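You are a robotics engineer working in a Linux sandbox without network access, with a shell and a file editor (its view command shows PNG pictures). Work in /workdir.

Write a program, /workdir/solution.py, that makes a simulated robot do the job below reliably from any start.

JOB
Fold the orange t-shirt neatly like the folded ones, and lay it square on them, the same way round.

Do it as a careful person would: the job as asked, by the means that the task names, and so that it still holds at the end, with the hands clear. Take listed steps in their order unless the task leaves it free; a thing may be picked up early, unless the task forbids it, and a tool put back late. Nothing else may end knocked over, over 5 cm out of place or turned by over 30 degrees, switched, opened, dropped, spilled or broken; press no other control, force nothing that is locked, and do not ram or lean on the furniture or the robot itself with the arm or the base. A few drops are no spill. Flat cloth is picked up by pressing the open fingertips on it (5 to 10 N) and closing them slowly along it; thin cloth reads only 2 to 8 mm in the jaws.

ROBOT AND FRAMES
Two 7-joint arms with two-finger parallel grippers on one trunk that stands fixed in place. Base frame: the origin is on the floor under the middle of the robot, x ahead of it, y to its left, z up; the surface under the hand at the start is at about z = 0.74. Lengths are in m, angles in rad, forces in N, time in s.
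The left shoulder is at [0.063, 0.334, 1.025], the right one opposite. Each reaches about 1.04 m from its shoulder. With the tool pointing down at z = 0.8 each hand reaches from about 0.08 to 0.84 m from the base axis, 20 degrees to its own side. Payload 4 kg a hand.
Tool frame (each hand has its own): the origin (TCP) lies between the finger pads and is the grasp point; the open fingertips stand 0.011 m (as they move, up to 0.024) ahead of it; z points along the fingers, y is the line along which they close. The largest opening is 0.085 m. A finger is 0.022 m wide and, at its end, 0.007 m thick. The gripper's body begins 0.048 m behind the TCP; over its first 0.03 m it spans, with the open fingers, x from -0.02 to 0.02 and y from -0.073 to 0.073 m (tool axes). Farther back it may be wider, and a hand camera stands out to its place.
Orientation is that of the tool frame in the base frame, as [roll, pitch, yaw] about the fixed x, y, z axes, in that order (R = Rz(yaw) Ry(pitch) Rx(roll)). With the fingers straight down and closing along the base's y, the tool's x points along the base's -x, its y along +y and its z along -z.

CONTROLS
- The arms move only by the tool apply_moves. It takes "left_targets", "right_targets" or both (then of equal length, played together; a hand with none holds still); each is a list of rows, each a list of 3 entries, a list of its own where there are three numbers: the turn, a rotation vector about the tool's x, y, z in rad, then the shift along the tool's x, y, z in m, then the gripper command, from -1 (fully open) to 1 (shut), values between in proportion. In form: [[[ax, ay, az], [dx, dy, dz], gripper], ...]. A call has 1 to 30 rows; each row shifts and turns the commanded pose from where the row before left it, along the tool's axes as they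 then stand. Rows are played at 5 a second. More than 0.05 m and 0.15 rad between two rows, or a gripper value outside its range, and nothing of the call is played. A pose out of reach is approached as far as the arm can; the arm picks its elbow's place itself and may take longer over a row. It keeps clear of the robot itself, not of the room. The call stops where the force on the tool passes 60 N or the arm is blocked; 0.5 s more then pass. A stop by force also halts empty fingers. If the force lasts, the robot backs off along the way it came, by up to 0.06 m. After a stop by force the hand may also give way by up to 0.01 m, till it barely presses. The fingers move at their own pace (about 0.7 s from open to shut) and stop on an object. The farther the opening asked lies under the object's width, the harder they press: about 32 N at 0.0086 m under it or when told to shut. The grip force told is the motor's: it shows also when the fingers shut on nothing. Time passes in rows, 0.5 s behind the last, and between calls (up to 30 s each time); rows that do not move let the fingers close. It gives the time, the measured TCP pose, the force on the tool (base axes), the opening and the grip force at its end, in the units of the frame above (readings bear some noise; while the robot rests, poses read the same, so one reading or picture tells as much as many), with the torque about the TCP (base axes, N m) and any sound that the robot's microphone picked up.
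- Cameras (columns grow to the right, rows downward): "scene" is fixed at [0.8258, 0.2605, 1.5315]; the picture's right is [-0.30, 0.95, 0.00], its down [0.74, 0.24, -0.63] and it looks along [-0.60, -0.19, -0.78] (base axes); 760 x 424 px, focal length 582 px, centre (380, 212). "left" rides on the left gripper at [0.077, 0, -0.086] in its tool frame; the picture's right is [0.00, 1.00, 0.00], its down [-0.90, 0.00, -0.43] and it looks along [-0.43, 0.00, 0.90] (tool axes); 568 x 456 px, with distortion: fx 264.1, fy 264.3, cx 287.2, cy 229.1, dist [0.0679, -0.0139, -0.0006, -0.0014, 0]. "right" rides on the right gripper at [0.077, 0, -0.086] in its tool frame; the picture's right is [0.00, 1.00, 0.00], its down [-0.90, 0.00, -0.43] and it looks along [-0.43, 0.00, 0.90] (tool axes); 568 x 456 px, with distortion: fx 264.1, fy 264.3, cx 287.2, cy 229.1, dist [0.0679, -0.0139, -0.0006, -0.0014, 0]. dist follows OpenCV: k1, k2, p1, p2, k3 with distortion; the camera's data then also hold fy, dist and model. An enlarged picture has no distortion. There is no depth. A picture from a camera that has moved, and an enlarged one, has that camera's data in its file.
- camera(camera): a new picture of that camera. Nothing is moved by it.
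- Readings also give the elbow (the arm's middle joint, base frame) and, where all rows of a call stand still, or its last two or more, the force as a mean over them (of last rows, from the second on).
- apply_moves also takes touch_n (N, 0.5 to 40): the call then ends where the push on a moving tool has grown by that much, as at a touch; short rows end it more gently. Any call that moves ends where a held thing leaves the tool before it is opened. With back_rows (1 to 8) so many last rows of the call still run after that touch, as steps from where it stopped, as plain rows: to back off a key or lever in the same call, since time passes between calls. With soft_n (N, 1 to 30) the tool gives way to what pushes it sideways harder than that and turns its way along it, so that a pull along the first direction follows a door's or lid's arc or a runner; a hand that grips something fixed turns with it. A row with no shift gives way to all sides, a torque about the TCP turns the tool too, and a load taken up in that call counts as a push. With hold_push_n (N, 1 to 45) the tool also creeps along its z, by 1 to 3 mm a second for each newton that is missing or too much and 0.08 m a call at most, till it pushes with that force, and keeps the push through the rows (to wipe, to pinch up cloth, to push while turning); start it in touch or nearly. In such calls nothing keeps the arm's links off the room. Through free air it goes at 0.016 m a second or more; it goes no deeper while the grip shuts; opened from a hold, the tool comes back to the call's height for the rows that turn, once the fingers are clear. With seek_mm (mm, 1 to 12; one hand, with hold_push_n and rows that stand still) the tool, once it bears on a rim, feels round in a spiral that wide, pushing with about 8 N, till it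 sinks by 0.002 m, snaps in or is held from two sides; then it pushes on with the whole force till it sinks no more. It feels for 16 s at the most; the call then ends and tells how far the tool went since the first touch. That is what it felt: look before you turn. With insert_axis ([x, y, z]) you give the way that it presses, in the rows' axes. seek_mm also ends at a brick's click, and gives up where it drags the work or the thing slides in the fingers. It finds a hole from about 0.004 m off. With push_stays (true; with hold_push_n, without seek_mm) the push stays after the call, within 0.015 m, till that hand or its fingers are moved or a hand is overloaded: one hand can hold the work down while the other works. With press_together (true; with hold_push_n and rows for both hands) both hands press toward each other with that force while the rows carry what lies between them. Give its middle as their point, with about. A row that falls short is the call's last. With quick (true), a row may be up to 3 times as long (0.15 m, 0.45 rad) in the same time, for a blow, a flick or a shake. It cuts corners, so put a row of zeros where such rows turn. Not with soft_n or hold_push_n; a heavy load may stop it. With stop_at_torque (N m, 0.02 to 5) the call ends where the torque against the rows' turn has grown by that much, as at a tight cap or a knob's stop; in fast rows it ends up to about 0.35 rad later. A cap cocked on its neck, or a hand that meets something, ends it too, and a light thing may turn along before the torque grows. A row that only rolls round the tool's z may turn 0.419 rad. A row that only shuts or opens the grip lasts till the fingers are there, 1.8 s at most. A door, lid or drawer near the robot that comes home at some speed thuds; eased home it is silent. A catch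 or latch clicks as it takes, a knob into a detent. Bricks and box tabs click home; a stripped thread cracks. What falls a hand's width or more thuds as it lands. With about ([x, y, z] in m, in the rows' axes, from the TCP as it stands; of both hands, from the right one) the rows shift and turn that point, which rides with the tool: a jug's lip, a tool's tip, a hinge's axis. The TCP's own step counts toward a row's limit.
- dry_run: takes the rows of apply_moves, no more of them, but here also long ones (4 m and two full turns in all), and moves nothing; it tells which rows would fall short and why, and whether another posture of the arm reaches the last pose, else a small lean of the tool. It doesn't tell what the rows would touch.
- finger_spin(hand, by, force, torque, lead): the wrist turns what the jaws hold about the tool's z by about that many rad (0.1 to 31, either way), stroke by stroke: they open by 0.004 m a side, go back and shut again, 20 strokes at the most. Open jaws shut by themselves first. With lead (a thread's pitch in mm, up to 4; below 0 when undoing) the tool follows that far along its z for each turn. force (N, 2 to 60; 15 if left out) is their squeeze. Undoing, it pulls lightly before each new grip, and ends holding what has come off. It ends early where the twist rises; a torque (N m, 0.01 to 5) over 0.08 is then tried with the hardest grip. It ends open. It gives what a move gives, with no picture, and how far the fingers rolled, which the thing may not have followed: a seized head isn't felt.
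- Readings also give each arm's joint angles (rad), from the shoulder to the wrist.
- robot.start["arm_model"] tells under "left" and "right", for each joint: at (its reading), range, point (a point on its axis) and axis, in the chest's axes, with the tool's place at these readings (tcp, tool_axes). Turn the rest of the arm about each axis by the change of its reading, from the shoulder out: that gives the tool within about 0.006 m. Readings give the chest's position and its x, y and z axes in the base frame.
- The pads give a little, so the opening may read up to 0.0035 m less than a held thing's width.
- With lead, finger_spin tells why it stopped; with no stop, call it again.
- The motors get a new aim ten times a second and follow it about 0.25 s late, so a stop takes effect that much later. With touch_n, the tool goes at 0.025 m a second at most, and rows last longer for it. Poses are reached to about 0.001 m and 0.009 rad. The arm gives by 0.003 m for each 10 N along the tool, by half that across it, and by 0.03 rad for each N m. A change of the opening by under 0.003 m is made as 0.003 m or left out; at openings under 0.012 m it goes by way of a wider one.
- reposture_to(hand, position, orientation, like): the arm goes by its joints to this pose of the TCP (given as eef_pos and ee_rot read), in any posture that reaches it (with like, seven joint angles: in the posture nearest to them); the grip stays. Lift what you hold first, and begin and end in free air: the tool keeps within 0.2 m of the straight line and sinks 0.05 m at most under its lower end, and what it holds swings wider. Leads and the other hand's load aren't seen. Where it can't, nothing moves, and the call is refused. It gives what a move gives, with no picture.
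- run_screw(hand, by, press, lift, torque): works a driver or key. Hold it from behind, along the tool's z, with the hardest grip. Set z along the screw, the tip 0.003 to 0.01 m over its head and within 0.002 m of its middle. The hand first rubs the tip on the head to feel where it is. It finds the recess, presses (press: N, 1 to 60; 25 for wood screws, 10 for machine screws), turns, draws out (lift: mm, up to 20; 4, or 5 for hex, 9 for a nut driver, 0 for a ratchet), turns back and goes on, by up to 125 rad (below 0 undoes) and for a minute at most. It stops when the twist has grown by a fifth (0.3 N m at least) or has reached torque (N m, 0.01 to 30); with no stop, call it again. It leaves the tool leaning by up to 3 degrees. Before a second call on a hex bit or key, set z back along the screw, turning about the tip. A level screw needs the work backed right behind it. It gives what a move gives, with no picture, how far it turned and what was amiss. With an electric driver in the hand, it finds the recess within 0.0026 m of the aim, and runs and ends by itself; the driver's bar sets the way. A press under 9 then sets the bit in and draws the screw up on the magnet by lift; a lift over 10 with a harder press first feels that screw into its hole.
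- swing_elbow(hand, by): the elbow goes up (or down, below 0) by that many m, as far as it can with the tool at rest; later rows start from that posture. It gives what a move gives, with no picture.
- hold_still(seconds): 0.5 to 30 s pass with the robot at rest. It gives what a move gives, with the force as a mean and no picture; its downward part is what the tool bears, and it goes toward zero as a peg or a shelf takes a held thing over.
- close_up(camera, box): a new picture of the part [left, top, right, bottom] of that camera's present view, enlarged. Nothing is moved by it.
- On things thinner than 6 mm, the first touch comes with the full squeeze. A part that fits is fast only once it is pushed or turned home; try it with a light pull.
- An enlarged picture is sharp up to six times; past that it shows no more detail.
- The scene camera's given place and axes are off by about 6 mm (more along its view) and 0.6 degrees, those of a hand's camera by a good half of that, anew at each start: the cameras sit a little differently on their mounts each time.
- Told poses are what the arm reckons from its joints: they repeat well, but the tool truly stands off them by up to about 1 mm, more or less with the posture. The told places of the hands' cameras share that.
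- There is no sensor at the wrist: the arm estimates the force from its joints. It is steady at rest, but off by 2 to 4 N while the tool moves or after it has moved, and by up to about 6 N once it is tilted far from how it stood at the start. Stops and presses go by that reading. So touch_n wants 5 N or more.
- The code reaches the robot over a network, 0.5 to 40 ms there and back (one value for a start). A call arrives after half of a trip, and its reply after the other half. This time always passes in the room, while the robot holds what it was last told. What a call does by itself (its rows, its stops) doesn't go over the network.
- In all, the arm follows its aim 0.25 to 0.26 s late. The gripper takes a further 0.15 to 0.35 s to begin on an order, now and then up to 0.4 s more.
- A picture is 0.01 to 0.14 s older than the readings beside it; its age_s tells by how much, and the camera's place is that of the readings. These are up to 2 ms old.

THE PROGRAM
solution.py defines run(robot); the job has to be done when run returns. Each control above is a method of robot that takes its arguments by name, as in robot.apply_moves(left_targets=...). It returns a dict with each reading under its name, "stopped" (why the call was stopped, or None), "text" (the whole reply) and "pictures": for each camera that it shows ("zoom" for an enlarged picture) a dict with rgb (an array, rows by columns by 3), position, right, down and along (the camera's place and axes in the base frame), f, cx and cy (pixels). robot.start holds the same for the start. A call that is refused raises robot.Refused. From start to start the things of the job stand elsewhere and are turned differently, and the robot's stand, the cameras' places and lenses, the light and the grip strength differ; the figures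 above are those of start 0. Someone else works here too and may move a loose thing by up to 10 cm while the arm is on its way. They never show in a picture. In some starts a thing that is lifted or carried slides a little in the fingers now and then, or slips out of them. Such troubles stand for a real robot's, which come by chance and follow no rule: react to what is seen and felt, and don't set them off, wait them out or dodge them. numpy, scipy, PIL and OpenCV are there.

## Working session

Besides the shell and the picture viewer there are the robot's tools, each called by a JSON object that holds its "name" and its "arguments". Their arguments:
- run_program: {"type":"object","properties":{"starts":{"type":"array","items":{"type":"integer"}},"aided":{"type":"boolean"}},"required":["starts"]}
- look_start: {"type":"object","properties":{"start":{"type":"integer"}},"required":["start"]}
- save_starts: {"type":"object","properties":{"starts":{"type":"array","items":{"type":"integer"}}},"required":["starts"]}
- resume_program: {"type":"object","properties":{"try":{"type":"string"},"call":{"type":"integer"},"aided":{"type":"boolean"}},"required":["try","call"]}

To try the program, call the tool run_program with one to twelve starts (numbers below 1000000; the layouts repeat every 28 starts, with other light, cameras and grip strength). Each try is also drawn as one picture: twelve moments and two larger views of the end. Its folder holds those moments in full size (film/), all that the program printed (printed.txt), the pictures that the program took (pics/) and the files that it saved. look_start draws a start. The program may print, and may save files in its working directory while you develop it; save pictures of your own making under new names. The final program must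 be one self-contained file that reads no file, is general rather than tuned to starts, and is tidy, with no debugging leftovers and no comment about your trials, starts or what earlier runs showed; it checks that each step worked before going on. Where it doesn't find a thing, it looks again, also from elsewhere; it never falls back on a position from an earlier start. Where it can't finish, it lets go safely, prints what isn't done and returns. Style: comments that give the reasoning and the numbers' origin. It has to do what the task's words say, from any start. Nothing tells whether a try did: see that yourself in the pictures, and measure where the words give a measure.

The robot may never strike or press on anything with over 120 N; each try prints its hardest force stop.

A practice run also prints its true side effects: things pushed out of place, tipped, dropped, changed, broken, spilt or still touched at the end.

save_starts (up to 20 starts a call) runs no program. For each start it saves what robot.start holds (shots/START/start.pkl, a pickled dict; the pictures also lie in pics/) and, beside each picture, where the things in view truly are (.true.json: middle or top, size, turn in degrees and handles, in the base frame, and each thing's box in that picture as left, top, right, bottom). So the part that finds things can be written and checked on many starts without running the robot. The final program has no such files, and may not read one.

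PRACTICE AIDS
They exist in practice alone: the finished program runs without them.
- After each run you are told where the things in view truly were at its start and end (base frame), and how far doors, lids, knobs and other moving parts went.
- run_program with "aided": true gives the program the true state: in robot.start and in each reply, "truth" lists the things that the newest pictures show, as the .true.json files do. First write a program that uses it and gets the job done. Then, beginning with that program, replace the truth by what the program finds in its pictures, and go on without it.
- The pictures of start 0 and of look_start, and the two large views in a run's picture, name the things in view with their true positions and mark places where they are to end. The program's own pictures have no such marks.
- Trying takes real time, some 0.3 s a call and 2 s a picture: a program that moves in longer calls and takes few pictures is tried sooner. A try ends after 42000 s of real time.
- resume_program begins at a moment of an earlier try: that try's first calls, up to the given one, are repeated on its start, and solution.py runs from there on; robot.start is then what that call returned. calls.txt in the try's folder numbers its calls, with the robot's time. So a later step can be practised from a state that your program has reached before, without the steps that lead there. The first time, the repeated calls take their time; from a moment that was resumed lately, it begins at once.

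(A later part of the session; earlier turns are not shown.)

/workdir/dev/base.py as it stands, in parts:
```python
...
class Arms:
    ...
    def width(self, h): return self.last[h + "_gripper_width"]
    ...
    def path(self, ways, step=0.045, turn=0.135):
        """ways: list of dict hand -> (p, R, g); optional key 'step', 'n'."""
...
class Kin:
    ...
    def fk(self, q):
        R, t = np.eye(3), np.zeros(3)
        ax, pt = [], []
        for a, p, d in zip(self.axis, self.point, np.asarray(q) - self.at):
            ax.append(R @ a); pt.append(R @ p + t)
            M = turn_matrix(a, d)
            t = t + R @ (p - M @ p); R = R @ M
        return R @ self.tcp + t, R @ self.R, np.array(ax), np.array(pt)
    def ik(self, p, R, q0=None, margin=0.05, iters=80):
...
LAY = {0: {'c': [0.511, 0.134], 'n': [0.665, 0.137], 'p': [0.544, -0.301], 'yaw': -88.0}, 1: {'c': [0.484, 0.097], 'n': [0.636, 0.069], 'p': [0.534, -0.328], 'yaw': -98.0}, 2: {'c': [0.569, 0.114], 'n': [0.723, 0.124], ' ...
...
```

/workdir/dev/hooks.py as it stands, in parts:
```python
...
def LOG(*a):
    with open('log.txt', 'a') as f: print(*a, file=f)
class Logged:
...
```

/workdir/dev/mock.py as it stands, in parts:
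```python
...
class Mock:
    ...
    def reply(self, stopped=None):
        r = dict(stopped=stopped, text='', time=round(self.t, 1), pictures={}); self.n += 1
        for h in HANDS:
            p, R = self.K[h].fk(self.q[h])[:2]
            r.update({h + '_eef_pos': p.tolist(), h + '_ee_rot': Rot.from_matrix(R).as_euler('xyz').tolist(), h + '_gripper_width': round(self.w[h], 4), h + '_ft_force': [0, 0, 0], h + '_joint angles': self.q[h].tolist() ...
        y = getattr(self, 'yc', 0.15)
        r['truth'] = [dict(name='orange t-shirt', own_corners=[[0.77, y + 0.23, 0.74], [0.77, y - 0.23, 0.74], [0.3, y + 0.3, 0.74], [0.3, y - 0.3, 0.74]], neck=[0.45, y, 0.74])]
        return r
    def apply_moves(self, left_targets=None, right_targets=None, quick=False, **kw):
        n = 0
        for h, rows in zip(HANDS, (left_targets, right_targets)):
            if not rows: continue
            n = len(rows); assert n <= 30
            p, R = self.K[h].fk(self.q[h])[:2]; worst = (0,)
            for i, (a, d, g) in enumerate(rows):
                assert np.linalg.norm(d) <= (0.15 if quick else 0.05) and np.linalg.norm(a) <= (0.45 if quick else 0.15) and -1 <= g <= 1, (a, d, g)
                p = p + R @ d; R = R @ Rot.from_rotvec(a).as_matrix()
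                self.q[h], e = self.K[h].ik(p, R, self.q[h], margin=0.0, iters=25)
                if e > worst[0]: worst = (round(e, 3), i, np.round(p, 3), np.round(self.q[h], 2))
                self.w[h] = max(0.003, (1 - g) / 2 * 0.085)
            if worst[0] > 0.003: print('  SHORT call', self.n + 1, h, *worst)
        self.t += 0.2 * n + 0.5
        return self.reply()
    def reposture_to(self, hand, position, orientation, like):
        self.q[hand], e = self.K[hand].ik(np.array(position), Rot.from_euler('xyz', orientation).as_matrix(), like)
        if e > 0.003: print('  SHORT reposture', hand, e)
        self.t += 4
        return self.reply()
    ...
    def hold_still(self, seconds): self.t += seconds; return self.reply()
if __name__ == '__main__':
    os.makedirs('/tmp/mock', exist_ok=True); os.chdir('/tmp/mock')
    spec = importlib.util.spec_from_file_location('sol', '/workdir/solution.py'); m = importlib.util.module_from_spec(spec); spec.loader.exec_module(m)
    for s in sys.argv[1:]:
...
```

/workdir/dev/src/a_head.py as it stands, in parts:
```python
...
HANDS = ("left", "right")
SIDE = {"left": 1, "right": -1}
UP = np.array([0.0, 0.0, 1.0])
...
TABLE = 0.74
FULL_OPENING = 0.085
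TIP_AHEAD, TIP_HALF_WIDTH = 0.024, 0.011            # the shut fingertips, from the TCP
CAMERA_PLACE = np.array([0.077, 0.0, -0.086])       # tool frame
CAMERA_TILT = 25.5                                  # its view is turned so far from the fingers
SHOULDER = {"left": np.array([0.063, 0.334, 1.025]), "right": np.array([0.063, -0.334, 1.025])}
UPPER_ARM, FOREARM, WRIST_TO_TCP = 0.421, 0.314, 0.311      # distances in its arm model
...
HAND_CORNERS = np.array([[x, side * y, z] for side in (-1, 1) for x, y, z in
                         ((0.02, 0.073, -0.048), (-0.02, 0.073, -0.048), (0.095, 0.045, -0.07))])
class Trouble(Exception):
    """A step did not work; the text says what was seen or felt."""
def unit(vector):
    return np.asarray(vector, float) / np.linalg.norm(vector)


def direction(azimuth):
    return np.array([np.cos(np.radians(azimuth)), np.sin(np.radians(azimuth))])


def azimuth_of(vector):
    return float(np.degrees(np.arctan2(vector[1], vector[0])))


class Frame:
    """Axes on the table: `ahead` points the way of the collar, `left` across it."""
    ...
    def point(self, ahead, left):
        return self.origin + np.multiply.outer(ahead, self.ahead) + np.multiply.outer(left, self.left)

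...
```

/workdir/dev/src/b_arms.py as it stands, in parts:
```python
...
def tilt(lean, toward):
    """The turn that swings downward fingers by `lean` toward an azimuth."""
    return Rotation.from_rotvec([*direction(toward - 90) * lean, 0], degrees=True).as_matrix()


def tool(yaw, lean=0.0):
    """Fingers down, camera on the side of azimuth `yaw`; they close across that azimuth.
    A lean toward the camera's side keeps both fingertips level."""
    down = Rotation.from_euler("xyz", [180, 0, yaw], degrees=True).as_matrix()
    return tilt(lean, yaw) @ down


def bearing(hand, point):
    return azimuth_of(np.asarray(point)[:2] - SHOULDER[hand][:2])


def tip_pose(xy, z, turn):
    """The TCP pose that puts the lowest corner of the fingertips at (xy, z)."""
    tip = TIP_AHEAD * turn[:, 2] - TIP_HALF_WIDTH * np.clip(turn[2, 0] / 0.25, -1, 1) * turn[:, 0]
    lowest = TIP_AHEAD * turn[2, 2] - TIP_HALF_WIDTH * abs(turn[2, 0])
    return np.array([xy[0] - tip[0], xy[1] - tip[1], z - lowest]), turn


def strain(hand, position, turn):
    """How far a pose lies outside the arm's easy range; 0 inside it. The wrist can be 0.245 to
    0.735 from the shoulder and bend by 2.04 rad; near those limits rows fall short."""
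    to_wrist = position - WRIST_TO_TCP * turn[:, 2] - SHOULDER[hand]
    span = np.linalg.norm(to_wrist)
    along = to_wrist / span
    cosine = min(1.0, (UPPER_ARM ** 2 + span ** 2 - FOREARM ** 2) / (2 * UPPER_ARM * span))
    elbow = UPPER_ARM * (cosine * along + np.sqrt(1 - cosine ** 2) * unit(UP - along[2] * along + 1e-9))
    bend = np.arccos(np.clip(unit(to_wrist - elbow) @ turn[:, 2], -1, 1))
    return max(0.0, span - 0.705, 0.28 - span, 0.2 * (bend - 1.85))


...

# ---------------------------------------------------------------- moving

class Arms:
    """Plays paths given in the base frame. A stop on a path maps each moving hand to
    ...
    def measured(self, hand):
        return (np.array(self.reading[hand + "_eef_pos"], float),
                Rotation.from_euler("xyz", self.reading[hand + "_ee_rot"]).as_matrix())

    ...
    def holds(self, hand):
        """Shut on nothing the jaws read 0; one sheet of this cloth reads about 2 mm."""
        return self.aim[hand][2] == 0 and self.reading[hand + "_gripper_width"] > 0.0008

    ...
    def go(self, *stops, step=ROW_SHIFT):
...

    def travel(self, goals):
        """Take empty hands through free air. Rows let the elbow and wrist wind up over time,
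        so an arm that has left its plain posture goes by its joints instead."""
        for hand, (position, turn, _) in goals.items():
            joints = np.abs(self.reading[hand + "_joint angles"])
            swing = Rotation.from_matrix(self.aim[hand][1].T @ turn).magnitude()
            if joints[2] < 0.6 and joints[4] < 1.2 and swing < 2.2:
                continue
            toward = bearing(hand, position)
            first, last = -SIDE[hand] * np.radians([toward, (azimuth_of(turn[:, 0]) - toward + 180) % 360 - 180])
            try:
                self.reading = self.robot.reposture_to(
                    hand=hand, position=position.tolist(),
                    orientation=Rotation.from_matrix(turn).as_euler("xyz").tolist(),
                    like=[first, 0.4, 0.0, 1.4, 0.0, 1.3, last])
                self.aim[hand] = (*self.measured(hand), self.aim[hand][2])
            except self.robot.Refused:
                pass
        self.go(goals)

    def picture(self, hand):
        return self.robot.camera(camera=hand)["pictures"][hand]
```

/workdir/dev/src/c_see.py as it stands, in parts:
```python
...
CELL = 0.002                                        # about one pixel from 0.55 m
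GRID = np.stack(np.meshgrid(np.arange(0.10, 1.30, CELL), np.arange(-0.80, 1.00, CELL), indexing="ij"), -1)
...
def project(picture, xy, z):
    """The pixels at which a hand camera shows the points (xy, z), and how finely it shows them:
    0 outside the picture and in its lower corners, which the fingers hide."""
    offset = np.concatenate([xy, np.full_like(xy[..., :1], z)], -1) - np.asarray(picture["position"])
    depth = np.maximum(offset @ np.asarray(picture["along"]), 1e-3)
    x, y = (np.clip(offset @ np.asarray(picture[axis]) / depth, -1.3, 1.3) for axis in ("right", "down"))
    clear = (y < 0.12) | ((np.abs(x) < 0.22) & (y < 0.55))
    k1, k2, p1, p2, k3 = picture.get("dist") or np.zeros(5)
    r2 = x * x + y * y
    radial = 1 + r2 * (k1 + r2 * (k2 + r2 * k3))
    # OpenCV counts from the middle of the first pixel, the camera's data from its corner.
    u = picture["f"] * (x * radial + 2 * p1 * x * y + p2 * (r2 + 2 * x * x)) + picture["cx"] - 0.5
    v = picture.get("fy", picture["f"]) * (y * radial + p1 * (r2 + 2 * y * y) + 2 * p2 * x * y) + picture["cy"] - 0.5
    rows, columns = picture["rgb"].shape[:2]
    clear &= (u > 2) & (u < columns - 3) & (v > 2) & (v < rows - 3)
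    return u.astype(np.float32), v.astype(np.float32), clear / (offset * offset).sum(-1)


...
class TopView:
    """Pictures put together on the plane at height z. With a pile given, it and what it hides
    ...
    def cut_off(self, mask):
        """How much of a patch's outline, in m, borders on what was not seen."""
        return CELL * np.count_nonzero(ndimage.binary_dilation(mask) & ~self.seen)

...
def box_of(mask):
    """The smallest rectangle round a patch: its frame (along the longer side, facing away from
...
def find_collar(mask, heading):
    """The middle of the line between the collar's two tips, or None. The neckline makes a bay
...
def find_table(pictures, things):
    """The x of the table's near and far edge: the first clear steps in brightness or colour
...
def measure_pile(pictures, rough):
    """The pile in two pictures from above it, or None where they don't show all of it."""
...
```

View /workdir/v/p.jpg

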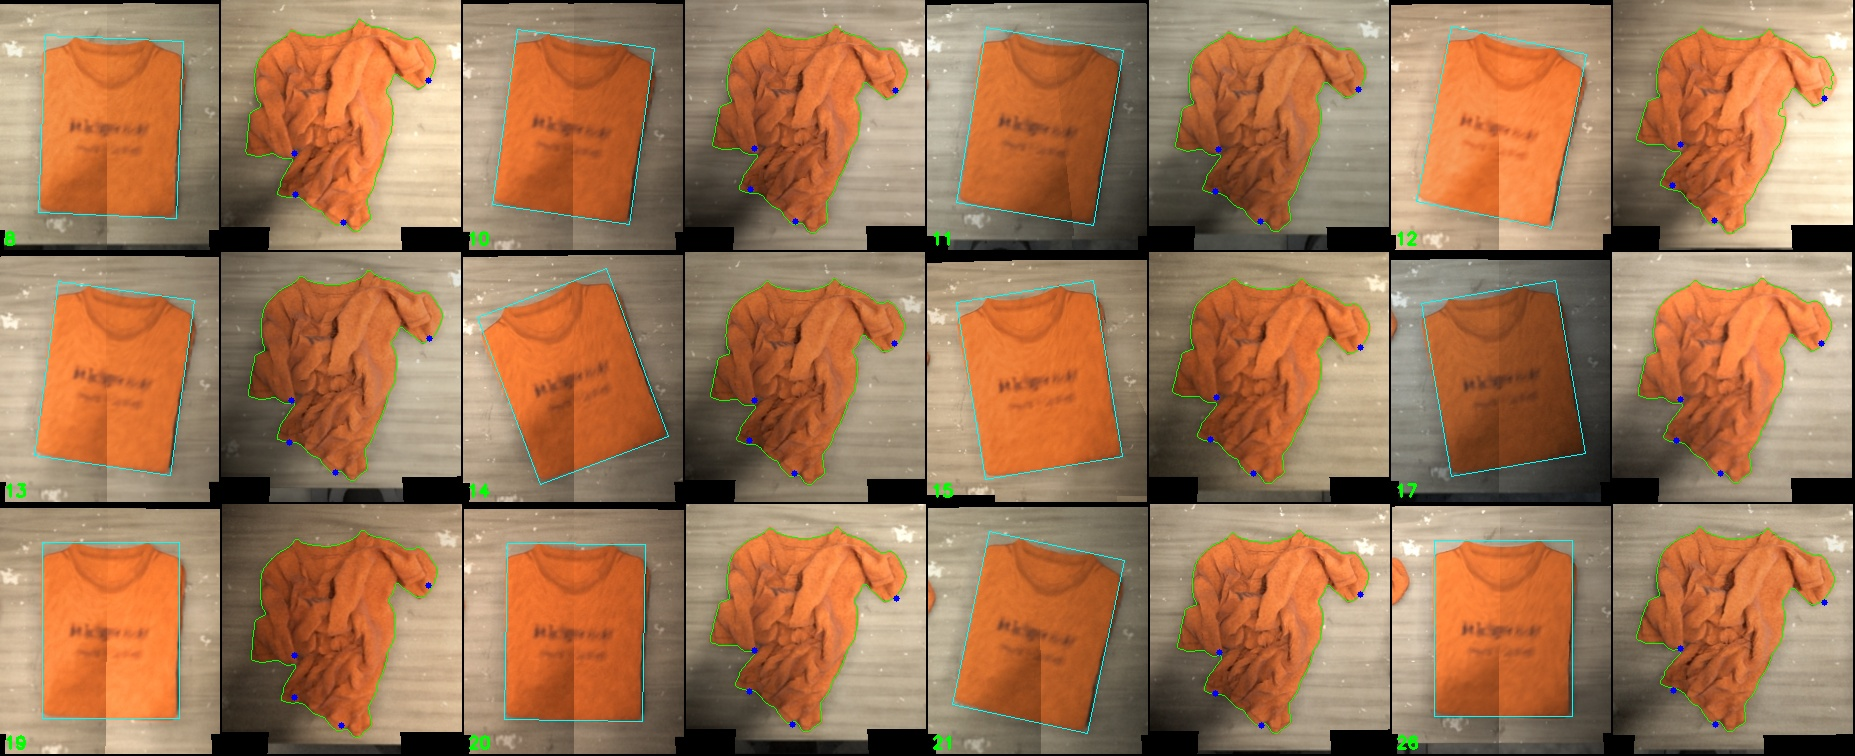

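```bash
cd /workdir/dev/src
python3 - <<'P'
f='c_see.py'; s=open(f).read()
s=s.replace("""    0 outside the picture and in its lower corners, which the fingers hide.\"\"\"""","""    0 outside the picture and in its lower part, where the fingers are.\"\"\"""")
s=s.replace("""    clear = (y < 0.12) | ((np.abs(x) < 0.22) & (y < 0.55))
""","")
s=s.replace("clear &= (u > 2)","clear = (y < 0.12) & (u > 2)")
s=s.rstrip()+'''


def outermost(mask, way, inset):
    """The place farthest along `way` that is at least `inset` inside a patch."""
    inner = GRID[ndimage.distance_transform_edt(mask) * CELL >= inset]
    return inner[np.argmax(inner @ way)]


def straight_line(positions, values):
    """(slope, offset) of a line through the values that were seen, deaf to a few strays; or None."""
    positions, values = positions[np.isfinite(values)], values[np.isfinite(values)]
    if len(values) < 6:
        return None
    first, second = np.triu_indices(len(values), 1)
    slope = np.median((values[second] - values[first]) / (positions[second] - positions[first]))
    return slope, np.median(values - slope * positions)

'''
open(f,'w').write(s)

f='b_arms.py'; s=open(f).read()
a=s.index("def strain("); b=s.index("# ---------------------------------------------------------------- moving")
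s=s[:a]+'''def arm_joints(hand, position, turn):
    """Shoulder, elbow and wrist at a TCP pose, with the elbow up."""
    shoulder, wrist = SHOULDER[hand], position - WRIST_TO_TCP * turn[:, 2]
    span, along = np.linalg.norm(wrist - shoulder), unit(wrist - shoulder)
    cosine = min(1.0, (UPPER_ARM ** 2 + span ** 2 - FOREARM ** 2) / (2 * UPPER_ARM * span))
    raised = np.sqrt(1 - cosine ** 2) * unit(UP - along[2] * along + 1e-9)
    return shoulder, shoulder + UPPER_ARM * (cosine * along + raised), wrist


def arm_points(hand, position, turn):
    """Points along an arm, from the shoulder to the gripper's body."""
    chain = np.array([*arm_joints(hand, position, turn), position - 0.1 * turn[:, 2]])
    return np.linspace(chain[:-1], chain[1:], 8).reshape(-1, 3)


def strain(hand, position, turn, other=None):
    """How far a pose lies outside the arm's easy range; 0 inside it. The wrist can be 0.245 to
    0.735 from the shoulder and bend by 2.04 rad; near those limits rows fall short.
    Links are 0.09 thick, so their axes keep 0.15 from `other`, the other arm's points."""
    shoulder, elbow, wrist = arm_joints(hand, position, turn)
    span = np.linalg.norm(wrist - shoulder)
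    bend = np.arccos(np.clip(unit(wrist - elbow) @ turn[:, 2], -1, 1))
    excess = max(0.0, span - 0.705, 0.28 - span, 0.2 * (bend - 1.85))
    if other is not None:
        excess = max(excess, 0.15 - np.linalg.norm(arm_points(hand, position, turn)[:, None] - other, axis=2).min())
    return excess


def carry_pose(hand, xy, z, turn, floor=TABLE, other=None):
    """Fingertips at (xy, z), leaning from `turn` no more than the reach asks for, and raised
    where the leaning body or camera would come within 10 mm of the floor."""
    toward = np.clip(bearing(hand, xy), -70, 70)
    best = None
    for lean in sorted(range(-30, 91, 2), key=abs):
        position, leaning = tip_pose(xy, z, tilt(lean, toward) @ turn)
        position[2] = max(position[2], floor + 0.01 - (HAND_CORNERS @ leaning[2]).min())
        excess = strain(hand, position, leaning, other)
        if best is None or excess < best[0]:
            best = excess, position, leaning
        if excess == 0:
            break
    return best[1:]


class Grasp:
    """How a hand pinches at a place: with the yaw asked for, or as near it as the reach allows."""

    def __init__(self, hand, xy, yaw, z=TABLE, other=None):
        self.xy, self.z = np.asarray(xy, float), z
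        # Leaning back by more than 18 degrees brings the camera down to the table. Half a turn
        # closes the same way, so it costs little; the last joint allows 150 degrees each way.
        options = sorted((((change + 90) % 180 - 90) ** 2 + 0.1 * change ** 2 + 0.5 * lean ** 2, change, lean)
                         for change in range(-180, 180, 6) for lean in range(-18, 61, 3)
                         if abs(yaw + change - bearing(hand, xy)) < 150)
        self.excess = np.inf
        for _, change, lean in options:
            turn = tool(yaw + change, lean)
            excess = strain(hand, *tip_pose(xy, z + 0.03, turn), other)
            if excess < self.excess:
                self.excess, self.yaw, self.turn = excess, yaw + change, turn
            if excess == 0:
                break

    def pose(self, height, shift=0.0):
        """`height` over the place, and `shift` along the fingers' width."""
        return tip_pose(self.xy + shift * direction(self.yaw), self.z + height, self.turn)


def view_pose(hand, target):
    """A pose whose camera looks at `target` from 0.56 over the table, as steeply as the reach allows.
    The middle of the picture's clear part lies 16.5 degrees above the camera's axis."""
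    above, easy = np.array([*target, TABLE + 0.56]), SHOULDER[hand] + [0.35, 0, 0.2]
    for share in np.linspace(0, 1, 21):
        eye = above + share * (easy - above)
        turn = tool(0, CAMERA_TILT - 16.5 + np.degrees(np.arctan2(target[0] - eye[0], eye[2] - TABLE)))
        if strain(hand, eye - turn @ CAMERA_PLACE, turn) == 0:
            break
    return eye - turn @ CAMERA_PLACE, turn


'''+s[b:]
a=s.index("    def travel("); b=s.index("    def picture")
s=s[:a]+'''    def travel(self, hand, position, turn, opening=FULL_OPENING):
        """Take an empty hand through free air. Rows let the elbow and wrist wind up over time,
        so an arm that has left its plain posture, or has far to turn, goes by its joints."""
        joints = np.abs(self.reading[hand + "_joint angles"])
        swing = Rotation.from_matrix(self.aim[hand][1].T @ turn).magnitude()
        if joints[2] > 0.7 or joints[4] > 1.2 or swing > 2.2:
            toward = bearing(hand, position)
            first, last = -SIDE[hand] * np.radians([toward, (azimuth_of(turn[:, 0]) - toward + 180) % 360 - 180])
            try:
                self.reading = self.robot.reposture_to(
                    hand=hand, position=position.tolist(),
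                    orientation=Rotation.from_matrix(turn).as_euler("xyz").tolist(),
                    like=[first, 0.4, 0.0, 1.4, 0.0, 1.3, last])
                self.aim[hand] = (*self.measured(hand), self.aim[hand][2])
            except self.robot.Refused:
                pass                    # the rows below take it there
        self.go({hand: (position, turn, opening)})

'''+s[b:]
open(f,'w').write(s)
P
cat > d_job.py <<'P'

# ---------------------------------------------------------------- the job

# The shirt as it lies flat, measured in pictures from above.
SHIRT_LENGTH, SHIRT_WIDTH = 0.68, 0.47


class Job:
    def __init__(self, robot):
        self.arms = Arms(robot)
        self.pile = self.view = self.shirt = None       # the last look and the shirt's mask in it
        self.near = self.far = None                     # x of the table's edges
        self.shirt_y = None                             # where to look for the shirt
        self.grasps = {}

    # ---- looking

    def scan(self, hand, y):
        """Three overlapping pictures that cover the table's depth."""
        pictures = []
        for x in (0.40, 0.62, 0.90):
            self.arms.travel(hand, *view_pose(hand, (x, y)))
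            pictures.append(self.arms.picture(hand))
        return pictures

    def park(self, hand, y):
        self.arms.travel(hand, *view_pose(hand, (0.45, SIDE[hand] * max(0.33, SIDE[hand] * y + 0.45))))

    def survey(self):
        """Find the table, the pile and the shirt. Of two orange things the squarer is the pile."""
        for left, right in ((0.3, -0.25), (0.5, -0.1), (0.15, -0.45)):
            self.park("right", left)
            pictures = self.scan("left", left) + self.scan("right", right)
            view = TopView(pictures)
            patches = sorted(view.patches()[:2], key=lambda mask: box_of(mask)[3])
            if len(patches) == 2 and all(view.cut_off(mask) < 0.02 for mask in patches):
                self.near, self.far = find_table(pictures, GRID[patches[0] | patches[1]])
                self.shirt_y = GRID[patches[0]][:, 1].mean()
                if self.look_at_pile(box_of(patches[1])[0]):
                    return
        raise Trouble("the shirt and the pile were not both found")

    def pile_pictures(self, centre):
        """Two pictures 0.16 apart, the second nearer the shoulder, so that it is in reach too."""
        self.park("left", centre[1])
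        outward = np.sign(centre[1] - SHOULDER["right"][1])
        position, turn = view_pose("right", centre + [0, 0.08 * outward])
        pictures = []
        for shift in (0.0, -0.16 * outward):
            self.arms.travel("right", position + [0, shift, 0], turn)
            pictures.append(self.arms.picture("right"))
        return pictures

    def look_at_pile(self, rough):
        """Measure the pile; where it isn't wholly in view, centre on what is and look again."""
        for _ in range(3):
            pictures = self.pile_pictures(rough.origin)
            pile = measure_pile(pictures, rough)
            if pile:
                self.pile = pile
                return True
            boxes = [box_of(mask)[0] for mask in TopView(pictures).patches()]
            near = [box for box in boxes if np.linalg.norm(box.origin - rough.origin) < 0.15]
            if not near:
                break
            rough = near[0]
        return False

    def look(self):
        """Look at the shirt from above; from elsewhere if it lies to one side or doesn't show."""
        for shift in (0.0, 0.0, 0.3, -0.3):
            y = self.shirt_y + shift
            self.park("right", y)
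            view = TopView(self.scan("left", y), pile=self.pile)
            if view.patches():
                self.view, self.shirt = view, view.patches()[0]
                self.shirt_y = GRID[self.shirt][:, 1].mean()
                if abs(self.shirt_y - y) < 0.15:
                    return
        raise Trouble("the shirt is not to be seen")

    def side_edge(self, frame, side, start, end):
        """The shirt's left (1) or right (-1) edge between two distances behind a frame's origin,
        as (slope, offset) in that frame, or None where the pile or the table's edge hides it."""
        ahead = -np.arange(start, end, 0.01)
        ahead = ahead[frame.point(ahead, 0)[:, 0] > self.near + 0.03]
        return straight_line(ahead, side * self.view.edge(self.shirt, frame.point(ahead, 0), side * frame.left))

    def flat_frame(self):
        """The frame at the collar of the shirt if it lies flat, collar away from the robot; or None."""
        collar = find_collar(self.shirt, 0)
        if collar is None:
            return None
        frame = Frame(collar, 0)
        # Between 0.32 and 0.52 behind the collar the outline is the body's, clear of the sleeves.
        edges = {side: self.side_edge(frame, side, 0.32, 0.52) for side in (1, -1)}
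        edges = {side: np.polyval(line, -0.42) for side, line in edges.items() if line}
        if not edges or len(edges) == 2 and edges[1] - edges[-1] < 0.85 * SHIRT_WIDTH:
            return None
        middle = np.mean([edge - side * SHIRT_WIDTH / 2 for side, edge in edges.items()])
        frame = Frame(collar, azimuth_of([0.42, -middle]))
        # Shoulders that lie flat end 0.03 behind the collar's tips at the fold lines.
        shoulders = self.view.edge(self.shirt, frame.point(0, np.array([-0.5, 0.5]) * self.pile.width), frame.ahead)
        return frame if abs(frame.heading) < 20 and not np.any(shoulders < -0.07) else None

    def strip_frame(self, sides):
        """The frame at the collar, along the edges folded so far, and how far each of them lies
        from it; None where such an edge isn't straight or the flap still shows beside it."""
        collar = find_collar(self.shirt, 0)
        if collar is None:
            return None
        lines = [self.side_edge(Frame(collar, 0), side, 0.08, 0.42) for side in sides]
        if not all(lines):
            return None
        frame = Frame(collar, azimuth_of([1, np.mean(lines, 0)[0]]))
        points, offsets = frame.point(-np.arange(0.06, 0.42, 0.01), 0), {}
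        for side in sides:
            edge = self.view.edge(self.shirt, points, side * frame.left)
            offsets[side] = np.nanmedian(edge)
            if np.nanmax(edge) > offsets[side] + 0.025 or abs(offsets[side] - self.pile.width / 2) > 0.03:
                return None
        return frame, offsets

    def lies_as_seen(self):
        """Whether the outline round both pinches, now seen from close by, is where it was.
        The view from so low differs in up to a fifth of the cells where cloth is heaped."""
        for hand, grasp in self.grasps.items():
            view = TopView([self.arms.picture(hand)], pile=self.pile)
            window = view.seen & self.view.seen & (np.linalg.norm(GRID - grasp.xy, axis=-1) < 0.11)
            window &= GRID[..., 0] > self.near
            if np.count_nonzero(window & (view.orange != self.shirt)) > 0.2 * np.count_nonzero(window):
                return False
        return True

    # ---- pinching, carrying, letting go

    def take(self, plan, opening):
        """Pinch the shirt with both hands where `plan` says. If it was moved while they were on
        their way, look and plan anew."""
        self.grasps = plan()
        for _ in range(3):
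            if max(grasp.excess for grasp in self.grasps.values()) > 0.02:
                raise Trouble("the shirt lies out of reach")
            for hand, grasp in self.grasps.items():
                self.arms.travel(hand, *carry_pose(hand, grasp.xy, TABLE + 0.2, grasp.turn, other=self.other_arm(hand)), opening)
                self.arms.go({hand: grasp.pose(0.1)})
            if self.shirt_y is None or self.lies_as_seen():
                break
            self.rise(0.1)
            self.look()
            earlier, self.grasps = self.grasps, plan()
            if all(np.linalg.norm(earlier[hand].xy - self.grasps[hand].xy) < 0.015 for hand in HANDS):
                self.shirt_y = None
        self.pinch(opening)

    def other_arm(self, hand):
        other = HANDS[hand == "left"]
        return arm_points(other, *self.arms.aim[other][:2])

    def pinch(self, opening):
        """Press the fingertips on the cloth, close them along it and lift by 0.03.
        A path that ends 2 mm under the table's top presses with 4 to 10 N, as the arm gives.
        Rows that only close would each wait for the fingers, so they also sway by half a mm."""
        hands = HANDS
        for depth in (0.002, 0.003, 0.004):
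            def at(height, width, shift=0.0):
                return {hand: (*self.grasps[hand].pose(height, shift), width) for hand in hands}
            if depth > 0.002:
                opening += 0.006
                self.arms.go(at(0.03, opening), at(0.05, opening), at(0.05, opening))
            closing = [at(-depth, opening * max(0, 1 - row / 3), 0.0005 * (-1) ** row) for row in range(1, 8)]
            self.arms.go(at(0.05, opening), at(0.01 - depth, opening), at(-depth, opening), *closing, at(0.015, 0), at(0.03, 0))
            hands = [hand for hand in HANDS if not self.arms.holds(hand)]
            if not hands:
                return
        raise Trouble(f"the {hands[0]} hand cannot pinch the cloth")

    def carry(self, *stops, step=Arms.ROW_SHIFT):
        self.arms.go(*stops, step=step)
        for hand in HANDS:
            if not self.arms.holds(hand):
                raise Trouble(f"the cloth slipped from the {hand} hand")

    def abreast(self, frame, half, z, turns, floor=TABLE):
        """The stop with the hands `half` to either side of a frame's origin. `turns` holds their
        orientations for a frame that faces along x."""
        spin = Rotation.from_euler("z", frame.heading, degrees=True).as_matrix()
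        return {hand: carry_pose(hand, frame.point(0, SIDE[hand] * half), z, spin @ turns[hand], floor) for hand in HANDS}

    def farthest(self, frame, ahead, half, z, turns):
        """The largest distance along a frame, up to `ahead`, at which both hands reach abreast."""
        for ahead in ahead - np.arange(0, 0.5, 0.01):
            stop = self.abreast(Frame(frame.point(ahead, 0), frame.heading), half, z, turns)
            if all(strain(hand, *stop[hand]) == 0 for hand in HANDS):
                break
        return ahead

    def let_go(self, outward):
        """Open a little and leave sideways over the cloth's edge, so that the finger that is
        inside the fold doesn't lift it."""
        start = {hand: self.arms.aim[hand] for hand in HANDS}
        self.arms.go(*({hand: carry_free(hand, position + [*(out * outward), up], turn) for hand, (position, turn, _) in start.items()}
                       for out, up in ((0, 0.001), (0.001, 0.002), (0.002, 0.003), (0.015, 0.005), (0.025, 0.015), (0.025, 0.06))))
        self.rise(0.08)

    def rise(self, height):
        """Up, and a little toward the shoulders, since the reach shrinks with height."""
        stop = {}
        for hand in HANDS:
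            position, turn, _ = self.arms.aim[hand]
            stop[hand] = carry_pose(hand, (position + TIP_AHEAD * turn[:, 2])[:2], position[2] + height - TIP_AHEAD, turn)
        self.arms.go(stop)

    # ---- the steps

    def lane(self, clearance):
        """The line along x that lies `clearance` left of the pile, and no nearer the middle than
        suits the left hand, which takes the far end."""
        return max(0.09, self.pile.corners()[:, 1].max() + clearance)

    def spread(self):
        """Hang the shirt by its outermost tips and lay it down away from the robot, hem first."""
        def plan():
            # 0.024 inside the outline, both fingers stand on cloth.
            return {hand: Grasp(hand, outermost(self.shirt, direction(90 * SIDE[hand]), 0.024), 90 * SIDE[hand]) for hand in HANDS}
        self.take(plan, 0.04)
        turns = {hand: tool(self.grasps[hand].yaw) for hand in HANDS}
        line = Frame((0, self.lane(0.31)), 0)
        start = self.near + 0.10

        def at(x, height, half=0.26):
            # The sleeve ends are 0.57 apart, less what the pinches gather.
            x = self.farthest(line, min(x, self.far - 0.12), half, TABLE + height, turns)
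            return self.abreast(Frame(line.point(x, 0), 0), half, TABLE + height, turns)
        # From the sleeves the hem hangs 0.54 lower. Leading by more than the hands sink drags it flat.
        self.carry(at(start + 0.15, 0.29, 0.24), at(start + 0.03, 0.58), at(start, 0.55), at(start + 0.05, 0.48),
                   at(start + 0.30, 0.36), at(start + 0.50, 0.10), at(start + 0.52, 0.05))
        self.let_go(line.ahead)
        self.shirt_y = line.origin[1]

    def lay_flat(self):
        """Hang the shirt by its hem corners, swing the collar out and draw the hem back over the table."""
        def plan():
            corners = {hand: outermost(self.shirt, direction(135 * SIDE[hand]), 0.0) for hand in HANDS}
            hem = Frame((0, 0), np.clip(azimuth_of(corners["left"] - corners["right"]) - 90, -30, 30))
            # The fingers close along the hem: 0.016 keeps their width on cloth, 0.012 more their opening.
            return {hand: Grasp(hand, outermost(self.shirt, direction(hem.heading + 135 * SIDE[hand]), 0.016)
                                - SIDE[hand] * 0.012 * hem.left, hem.heading) for hand in HANDS}
        self.take(plan, 0.04)
        hem = self.grasps["left"].xy - self.grasps["right"].xy
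        half = np.clip(np.linalg.norm(hem), SHIRT_WIDTH - 0.065, SHIRT_WIDTH - 0.045) / 2
        turns = {hand: tool(self.grasps[hand].yaw - np.clip(azimuth_of(hem) - 90, -30, 30)) for hand in HANDS}
        # Clear of the pile if both arms reach there; else the flap that is tucked in first may lie on it.
        line = Frame((0, min(self.lane(0.28), max(0.16, self.lane(0.175)))), 0)

        def at(x, height):
            return self.abreast(Frame(line.point(x, 0), 0), half, TABLE + height, turns)
        # The collar is to end as far out as the left hand can pinch, or as keeps the hem on the table.
        # A last drag of 0.06 pulls it straight. What the reach lacks, a swing makes up: the collar
        # goes on by about 0.35 s times the speed at which the hands stop.
        hang, drag = SHIRT_LENGTH + 0.025, 0.06
        landing = min(self.near + SHIRT_LENGTH + 0.02, 0.98) + drag
        turning = self.farthest(line, min(landing - 0.05, self.far - 0.11), half, TABLE + hang, turns)
        step = np.clip((landing - turning) / 0.35 * 0.2, Arms.ROW_SHIFT, 0.09)
        landing = min(landing, turning + 0.35 * step / 0.2)
        end = max(landing - drag - SHIRT_LENGTH + 0.02, 0.2)
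        self.carry(at(min(GRID[self.shirt][:, 0].min() + 0.1, turning - 0.35), 0.3), at(turning - 0.35, hang), at(turning, hang), at(turning, hang),
                   at(turning - 0.04, hang - 0.17), step=step)
        self.carry(at((turning + end) / 2, 0.33), at(end + 0.08, 0.06), at(end, 0.025))
        self.let_go(-line.ahead)
        self.shirt_y = line.origin[1]

    def tuck(self, side, fold_line):
        """Turn one side under. `fold_line` gives a frame on that line, level with the collar."""
        line = None

        def plan():
            nonlocal line
            line = fold_line()
            ends = [self.view.edge(self.shirt, line.origin[None], way)[0] for way in (line.ahead, -line.ahead)]
            if np.isnan(ends[0]):
                raise Trouble("the shoulder does not show")
            # The hem may hang over the table's edge.
            back = np.nanmin([ends[1], (line.origin[0] - self.near) / line.ahead[0]])
            far = Grasp("left", line.point(ends[0] - 0.02, 0), line.heading)
            near = Grasp("right", line.point(0.025 - back, 0), line.heading, other=arm_points("left", *far.pose(0.03)))
            return {"left": far, "right": near}
        self.take(plan, 0.04)

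        def at(inward, height):
            # 4 mm more at each end keep the fold line taut.
            shift = -side * inward * line.left
            far = carry_pose("left", self.grasps["left"].xy + shift + 0.004 * line.ahead, TABLE + height, self.grasps["left"].turn)
            near = carry_pose("right", self.grasps["right"].xy + shift - 0.004 * line.ahead, TABLE + height, self.grasps["right"].turn,
                              other=arm_points("left", *far))
            return {"left": far, "right": near}
        # Flap and sleeve are up to 0.16 wide. Lifted by that much they hang free, go inward with
        # the hands, touch down there and stay while the shirt is laid back over them.
        self.carry(*(at(inward, height) for inward, height in (
            (0.05, 0.115), (0.13, 0.165), (0.17, 0.165), (0.17, 0.165), (0.17, 0.165),
            (0.155, 0.11), (0.08, 0.055), (0, 0.025), (0, 0.015))))
        self.let_go(side * line.left)

    def fold_onto_pile(self):
        """Lift the strip at the cross fold, and lay it on the pile from the collar's end on."""
        fold = None

        def plan():
            nonlocal fold
            strip = self.strip_frame((1, -1))
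            if not strip:
                raise Trouble("the strip has lost its shape")
            # The bend takes up 8 mm of the length.
            fold = Frame(strip[0].point(-self.pile.length - 0.008, 0), strip[0].heading)
            points = fold.point(np.linspace(-0.025, 0.025, 6), 0)
            grasps = {}
            for hand in HANDS:
                way = SIDE[hand] * fold.left
                edge = np.nanmedian(self.view.edge(self.shirt, points, way))
                grasps[hand] = Grasp(hand, fold.origin + (edge - 0.016) * way, azimuth_of(way))
            return grasps
        self.take(plan, 0.045)
        pile, (left, right) = self.pile, (self.grasps[hand].xy for hand in HANDS)
        fold, wide = Frame((left + right) / 2, fold.heading), np.linalg.norm(left - right) / 2 + 0.002

        def turns(lean):
            return {hand: tilt(lean, -90 * SIDE[hand]) @ tool(self.grasps[hand].yaw - fold.heading) for hand in HANDS}
        # Held taut, the fold would let the flaps swing open beneath the pinches. With the hands
        # 0.1 apart the strip hangs in pleats that keep them in; the fingers lean to make room.
        close, hang = 0.05, pile.top + pile.length + 0.055
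        lift = [self.abreast(Frame(fold.point(ahead, 0), fold.heading), half, z, turns(15))
                for ahead, z, half in ((0.015, TABLE + 0.1, 0.09), (0.05, TABLE + 0.24, 0.055), (0.1, hang, close))]
        # The fold's edge ends 0.025 behind the fingers. Starting 0.38 before that drags the collar
        # by some 0.1, which flattens it.
        end = 0.025 - pile.length / 2
        start = self.farthest(pile, end + 0.38, close, hang, turns(15))
        # Speeding up and slowing down over five rows, the period of its swing, leaves it hanging still.
        first, last = fold.point(0.1, 0), pile.point(start, 0)
        speeds = np.convolve(np.ones(int(np.linalg.norm(last - first) / 0.043) + 1), np.ones(5))
        across = [self.abreast(Frame(first + share * (last - first), fold.heading + share * (pile.heading - fold.heading)), close, hang, turns(15))
                  for share in np.cumsum(speeds) / speeds.sum()]
        self.carry(*lift, *across)
        self.carry(*(self.abreast(Frame(pile.point(min(start, end + before), 0), pile.heading), half, pile.top + height, turns(lean), pile.top)
                     for before, height, half, lean in ((0.37, 0.36, close, 15), (0.30, 0.28, 0.055, 15), (0.22, 0.2, 0.09, 15),
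                                                        (0.06, 0.06, wide, 5), (0, 0.025, wide, 0))))
        self.let_go(-pile.ahead)

    # ---- the order of the steps, with their checks

    def first_fold(self):
        frame = self.flat_frame()
        if not frame:
            raise Trouble("the shirt no longer lies flat")
        # A fold's edge comes to lie about 8 mm outside the pinched line.
        return Frame(frame.point(0, 0.008 - self.pile.width / 2), frame.heading)

    def second_fold(self):
        strip = self.strip_frame((-1,))
        if not strip:
            raise Trouble("the right side is not folded under")
        frame, offsets = strip
        # Half-way between the right width and a centred collar.
        edge = self.pile.width / 2 + (self.pile.width / 2 - 0.002 - offsets[-1]) / 2
        return Frame(frame.point(0, edge - 0.008), frame.heading)

    def do(self):
        self.survey()
        self.look()
        self.spread()
        self.look()
        self.lay_flat()
        self.look()
        self.tuck(-1, self.first_fold)
        self.look()
        self.tuck(1, self.second_fold)
        self.look_at_pile(self.pile)
        self.look()
        self.fold_onto_pile()
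        self.pile_pictures(self.pile.origin)


def carry_free(hand, position, turn):
    return position, turn, 0.035


def run(robot):
    Job(robot).do()
P
```

```text
(no output)
```

```bash
cd /workdir/dev/src
python3 - <<'P'
f='d_job.py'; s=open(f).read()
a=s.index("        self.grasps = plan()\n"); b=s.index("    def other_arm")
s=s[:a]+'''        self.grasps, confirmed = plan(), False
        for looks_left in (2, 1, 0):
            if max(grasp.excess for grasp in self.grasps.values()) > 0.02:
                raise Trouble("the shirt lies out of reach")
            for hand, grasp in self.grasps.items():
                above = carry_pose(hand, grasp.xy, TABLE + 0.2, grasp.turn, other=self.other_arm(hand))
                self.arms.travel(hand, *above, opening)
                self.arms.go({hand: grasp.pose(0.1)})
            if confirmed or not looks_left or self.lies_as_seen():
                break
            self.rise(0.1)
            self.look()
            earlier, self.grasps = self.grasps, plan()
            confirmed = all(np.linalg.norm(earlier[hand].xy - self.grasps[hand].xy) < 0.015 for hand in HANDS)
        self.pinch(opening)

'''+s[b:]
s=s.replace('''        self.arms.go(*({hand: carry_free(hand, position + [*(out * outward), up], turn) for hand, (position, turn, _) in start.items()}''','''        self.arms.go(*({hand: (position + [*(out * outward), up], turn, 0.035) for hand, (position, turn, _) in start.items()}''')
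s=s.replace('''def carry_free(hand, position, turn):
    return position, turn, 0.035


''','')
open(f,'w').write(s)
P
cat > /workdir/dev/devrun.py <<'P'
def _wrap(name):
    fn = getattr(Job, name)
    def w(self, *a, **k):
        LOG('>>', name); r = fn(self, *a, **k)
        if name == 'look_at_pile': LOG('   pile', r, np.round(self.pile.origin, 3), round(self.pile.heading, 1), np.round([self.pile.length, self.pile.width, self.pile.top], 3), 'table', self.near, self.far)
        if name == 'lies_as_seen': LOG('   seen', r)
        if name == 'take': LOG('   grasps', {h: (np.round(g.xy, 3).tolist(), round(g.yaw), round(float(np.degrees(np.arccos(-g.turn[2, 2])))), round(g.excess, 3)) for h, g in self.grasps.items()})
        if name == 'carry' and SCENE: self.arms.robot.camera(camera='scene')
        return r
    setattr(Job, name, w)
SCENE = True
for _n in ('look_at_pile', 'lies_as_seen', 'take', 'spread', 'lay_flat', 'tuck', 'fold_onto_pile', 'look', 'carry'): _wrap(_n)
_run = run
def run(robot):
    r = Logged(robot)
    try: _run(r)
    except Trouble as e: print('TROUBLE', e); LOG('TROUBLE', e)
P
cat > /workdir/dev/mock2.py <<'P'
"""Kinematics and drawn pictures: catches exceptions, unreachable rows and arms too near each other."""
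import sys, os, pickle, json, glob, importlib.util, time
sys.path.insert(0, '/workdir/dev')
import numpy as np, cv2
from scipy.spatial.transform import Rotation as Rot
from base import Kin, HANDS, LAY
from mock import Mock
HALF = [(0, .0685), (-.025, .10), (-.034, .143), (-.075, .235), (-.2, .29), (-.28, .27), (-.28, .237), (-.687, .22)]
def shirt(lo=-1, hi=1):
    p = [(-.02, 0), (-.015, .04)] + HALF
    p = np.array(p + [(a, -b) for a, b in p[::-1]]); p[:, 1] = p[:, 1].clip(lo, hi); return p
def place(p, o, a):
    c, s = np.cos(np.radians(a)), np.sin(np.radians(a)); return np.asarray(p) @ np.array([[c, s], [-s, c]]) + o
class M(Mock):
    def __init__(self, s):
        super().__init__(s); L = LAY[int(s) % 28]; self.k = 0; self.held = False; self.gap = (9,)
        self.xe = min((0.22, 0.27, 0.32, 0.37), key=lambda x: abs(L['c'][0] - 0.255 - x)); self.xe = min(self.xe, L['c'][0] - 0.24)
        q = shirt(-.138, .138); q[:, 0] = q[:, 0].clip(-.356, 1) + .178; self.pile = place(q, L['p'], L['yaw'] + 90)
        self.cloth = place([(.17, .07), (.15, 0), (.17, -.07), (.14, -.19), (.07, -.2), (.06, -.11), (-.23, -.04), (-.15, .1), (-.07, .1), (-.07, .18), (.12, .15)], L['c'], 0)
        rng = np.random.default_rng(0); self.tex = cv2.GaussianBlur(rng.normal(1, .5, (700, 1000)).astype(np.float32), (0, 0), 2)
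    def apply_moves(self, left_targets=None, right_targets=None, **kw):
        n = len(left_targets or right_targets)
        for i in range(n):
            if i == 0: P = {h: self.K[h].fk(self.q[h])[:2] for h in HANDS}; worst = {}
            for h, rows in zip(HANDS, (left_targets, right_targets)):
                if not rows: continue
                a, d, g = rows[i]; p, R = P[h]
                assert np.linalg.norm(d) <= (0.15 if kw.get('quick') else 0.05) and np.linalg.norm(a) <= 0.15 and -1 <= g <= 1 and n <= 30
                P[h] = p + R @ d, R @ Rot.from_rotvec(a).as_matrix()
                self.q[h], e = self.K[h].ik(*P[h], self.q[h], margin=0.0, iters=25)
                if e > max(0.003, worst.get(h, (0,))[0]): worst[h] = (round(e, 3), i, np.round(P[h][0], 3), np.round(self.q[h], 2))
                self.w[h] = max(0.003, (1 - g) / 2 * 0.085)
            pts = []
            for h in HANDS:
                p, R, _, pt = self.K[h].fk(self.q[h]); c = np.array([pt[1], pt[3], pt[5], p - 0.15 * R[:, 2]]); pts.append(np.linspace(c[:-1], c[1:], 10).reshape(-1, 3))
            self.gap = min(self.gap, (round(np.linalg.norm(pts[0][:, None] - pts[1], axis=2).min(), 3), self.n + 1))
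            shut = self.w['left'] < 0.004
            if self.held and not shut: self.release(P)
            self.held = shut
        for h in worst: print('  SHORT call', self.n + 1, 'phase', self.k, h, *worst[h])
        self.t += 0.2 * n + 0.5
        return self.reply()
    def release(self, P):
        self.k += 1; l, r = (P[h][0] + 0.02 * P[h][1][:, 2] for h in HANDS); m = (l + r)[:2] / 2
        if self.k == 1: self.cloth = place([(0, .225), (0, -.225), (.5, -.28), (.5, .28)], (self.xe + .1, m[1]), 2)
        if self.k == 2: self.o = m + (0.667, 0); self.cloth = place(shirt(), self.o, 0)
        if self.k == 3: self.lo = m[1] - self.o[1] - .006; self.cloth = place(shirt(self.lo), self.o, 0)
        if self.k == 4: self.cloth = place(shirt(self.lo, m[1] - self.o[1] + .006), self.o, 0)
        if self.k == 5: self.cloth = self.pile
        print('   release', self.k, np.round(l, 3), np.round(r, 3), 't', round(self.t)) if os.environ.get('V') else 0
    def camera(self, camera):
        r = self.reply(); base = self.start['pictures'][camera]
        if camera == 'scene': r['pictures'] = {camera: base}; return r
        p, R = self.K[camera].fk(self.q[camera])[:2]
        pic = dict(f=264.0, cx=284.0, cy=228.0, position=p + R @ [.077, 0, -.086], right=R[:, 1], down=R @ [-.9026, 0, -.4305], along=R @ [-.4305, 0, .9026])
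        u, v = np.meshgrid(np.arange(568) + .5, np.arange(456) + .5)
        ray = ((u - 284) / 264)[..., None] * pic['right'] + ((v - 228) / 264)[..., None] * pic['down'] + pic['along']
        def look(z, img):
            h = pic['position'] + ray * ((z - pic['position'][2]) / np.minimum(ray[..., 2:], -1e-3))
            return cv2.remap(img, ((h[..., 1] + 1) / .002).astype(np.float32), (h[..., 0] / .002).astype(np.float32), cv2.INTER_LINEAR)
        def poly(q): m = np.zeros((700, 1000), np.float32); cv2.fillPoly(m, [np.round(np.c_[(q[:, 1] + 1), q[:, 0]] / .002).astype(np.int32)], 1); return m
        tab = poly(np.array([(self.xe, -1), (self.xe + .815, -1), (self.xe + .815, 1), (self.xe, 1)]))
        im = 60 + look(.74, tab)[..., None] * np.array([105, 90, 70.]); o = np.array([220, 115, 55.])
        a = look(.742, poly(self.cloth) * tab)[..., None]; im = im * (1 - a) + a * o
        a = look(.772, poly(self.pile))[..., None]; im = im * (1 - a) + a * o * look(.772, self.tex)[..., None]
        pic['rgb'] = im.clip(0, 255).astype(np.uint8); r['pictures'] = {camera: pic}; return r
if __name__ == '__main__':
    os.makedirs('/tmp/mock', exist_ok=True); os.chdir('/tmp/mock')
    spec = importlib.util.spec_from_file_location('sol', '/workdir/solution.py'); m = importlib.util.module_from_spec(spec); spec.loader.exec_module(m)
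    for s in sys.argv[1:]:
        open('log.txt', 'w'); r = M(s); t = time.time(); m.run(r); print('start', s, 'time', round(r.t), 'calls', r.n, 'releases', r.k, 'gap', r.gap, 'cpu', round(time.time() - t))
P
cat > /workdir/dev/build.sh <<'P'
#!/bin/bash
cd /workdir; cat dev/src/[a-z]_*.py > dev/final.py; cat dev/final.py dev/hooks.py ${1:-dev/devrun.py} > solution.py
P
chmod +x /workdir/dev/build.sh; cd /workdir; dev/build.sh; V=1 timeout 500 python3 dev/mock2.py 0 2>&1 | head -40; grep -v '  [JT] ' /tmp/mock/log.txt | grep -A1 '>> take\|grasps\|pile \|seen' | grep -v '^#\|^--' | head -40
```

```text
   release 1 [0.886 0.415 0.795] [ 0.886 -0.101  0.796] t 46
   release 2 [0.304 0.326 0.77 ] [ 0.308 -0.079  0.768] t 77
   release 3 [ 0.931 -0.007  0.767] [ 0.306 -0.008  0.76 ] t 107
   release 4 [0.931 0.254 0.765] [0.312 0.257 0.766] t 133
   release 5 [ 0.385 -0.181  0.8  ] [ 0.394 -0.431  0.801] t 170
start 0 time 180 calls 128 releases 5 gap (np.float64(0.096), 97) cpu 11
   pile True [ 0.543 -0.301] 1.9 [0.355 0.278 0.772] table 0.2680000000000001 1.086000000000001
>> look
>> take
>> lies_as_seen
   seen True
   grasps {'left': ([0.462, 0.288], 90, 0, 0.0), 'right': ([0.6, -0.04], -90, 0, 0.0)}
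>> carry
>> take
>> lies_as_seen
   seen True
   grasps {'left': ([0.376, 0.358], 0, 0, 0.0), 'right': ([0.392, -0.042], 0, 0, 0.0)}
>> carry
>> take
>> lies_as_seen
   seen True
   grasps {'left': ([0.923, -0.006], -12, 45, 0.0), 'right': ([0.31, -0.008], 0, 0, 0.0)}
>> carry
>> take
>> lies_as_seen
   seen True
   grasps {'left': ([0.921, 0.255], -6, 30, 0.0), 'right': ([0.31, 0.255], 24, 39, 0.0)}
>> carry
   pile True [ 0.543 -0.301] 1.9 [0.355 0.278 0.772] table 0.2680000000000001 1.086000000000001
>> look
>> take
>> lies_as_seen
   seen True
   grasps {'left': ([0.607, 0.247], 90, 0, 0.0), 'right': ([0.607, 0.001], -90, 0, 0.0)}
>> carry
```

```bash
cd /workdir; grep -B3 -A6 '^#97 ' /tmp/mock/log.txt | grep -v '  T' | cut -c1-140; (timeout 280 python3 dev/mock2.py 15 11 19 26 20 21 2>&1 | cut -c1-150 | head -40) 
```

```text
#95 camera scene
#96 [    9s] t=134.3 apply6 l [0.92, 0.28, 0.841] w=0.035 Fz=0 r [0.3, 0.276, 0.841] w=0.035 Fz=0 ['']
       J [0.08, 1.2, 0.15, 0.62, -0.23, 0.78, 0.15] [-1.41, -0.9, -2.58, 1.52, 0.32, 0.43, -1.29]
#97 [    9s] t=135.2 apply2 l [0.927, 0.279, 0.923] w=0.035 Fz=0 r [0.308, 0.28, 0.922] w=0.035 Fz=0 ['']
       J [0.09, 1.1, 0.16, 0.61, -0.23, 0.81, 0.15] [-1.45, -0.77, -2.62, 1.45, 0.33, 0.6, -1.19]
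>> look_at_pile
#98 [    9s] t=138.5 apply14 l [0.385, 0.331, 1.201] w=0.085 Fz=0 r [0.308, 0.28, 0.922] w=0.035 Fz=0 ['']
       J [0.23, -0.08, 0.21, 1.45, 0.02, 1.61, -0.02] [-1.45, -0.77, -2.62, 1.45, 0.33, 0.6, -1.19]
#99 [    9s] t=142.5 repos0 l [0.385, 0.331, 1.201] w=0.085 Fz=0 r [0.48, -0.221, 1.203] w=0.035 Fz=0 ['']
       J [0.23, -0.08, 0.21, 1.45, 0.02, 1.61, -0.02] [0.29, 0.19, 0.01, 1.15, 0.04, 1.65, -0.27]
start 15 time 188 calls 129 releases 5 gap (np.float64(0.075), 98) cpu 10
start 11 time 183 calls 128 releases 5 gap (np.float64(0.084), 97) cpu 9
start 19 time 187 calls 129 releases 5 gap (np.float64(0.069), 97) cpu 10
start 26 time 185 calls 128 releases 5 gap (np.float64(0.107), 97) cpu 10
start 20 time 187 calls 129 releases 5 gap (np.float64(0.1), 98) cpu 9
start 21 time 188 calls 130 releases 5 gap (np.float64(0.102), 98) cpu 9
```

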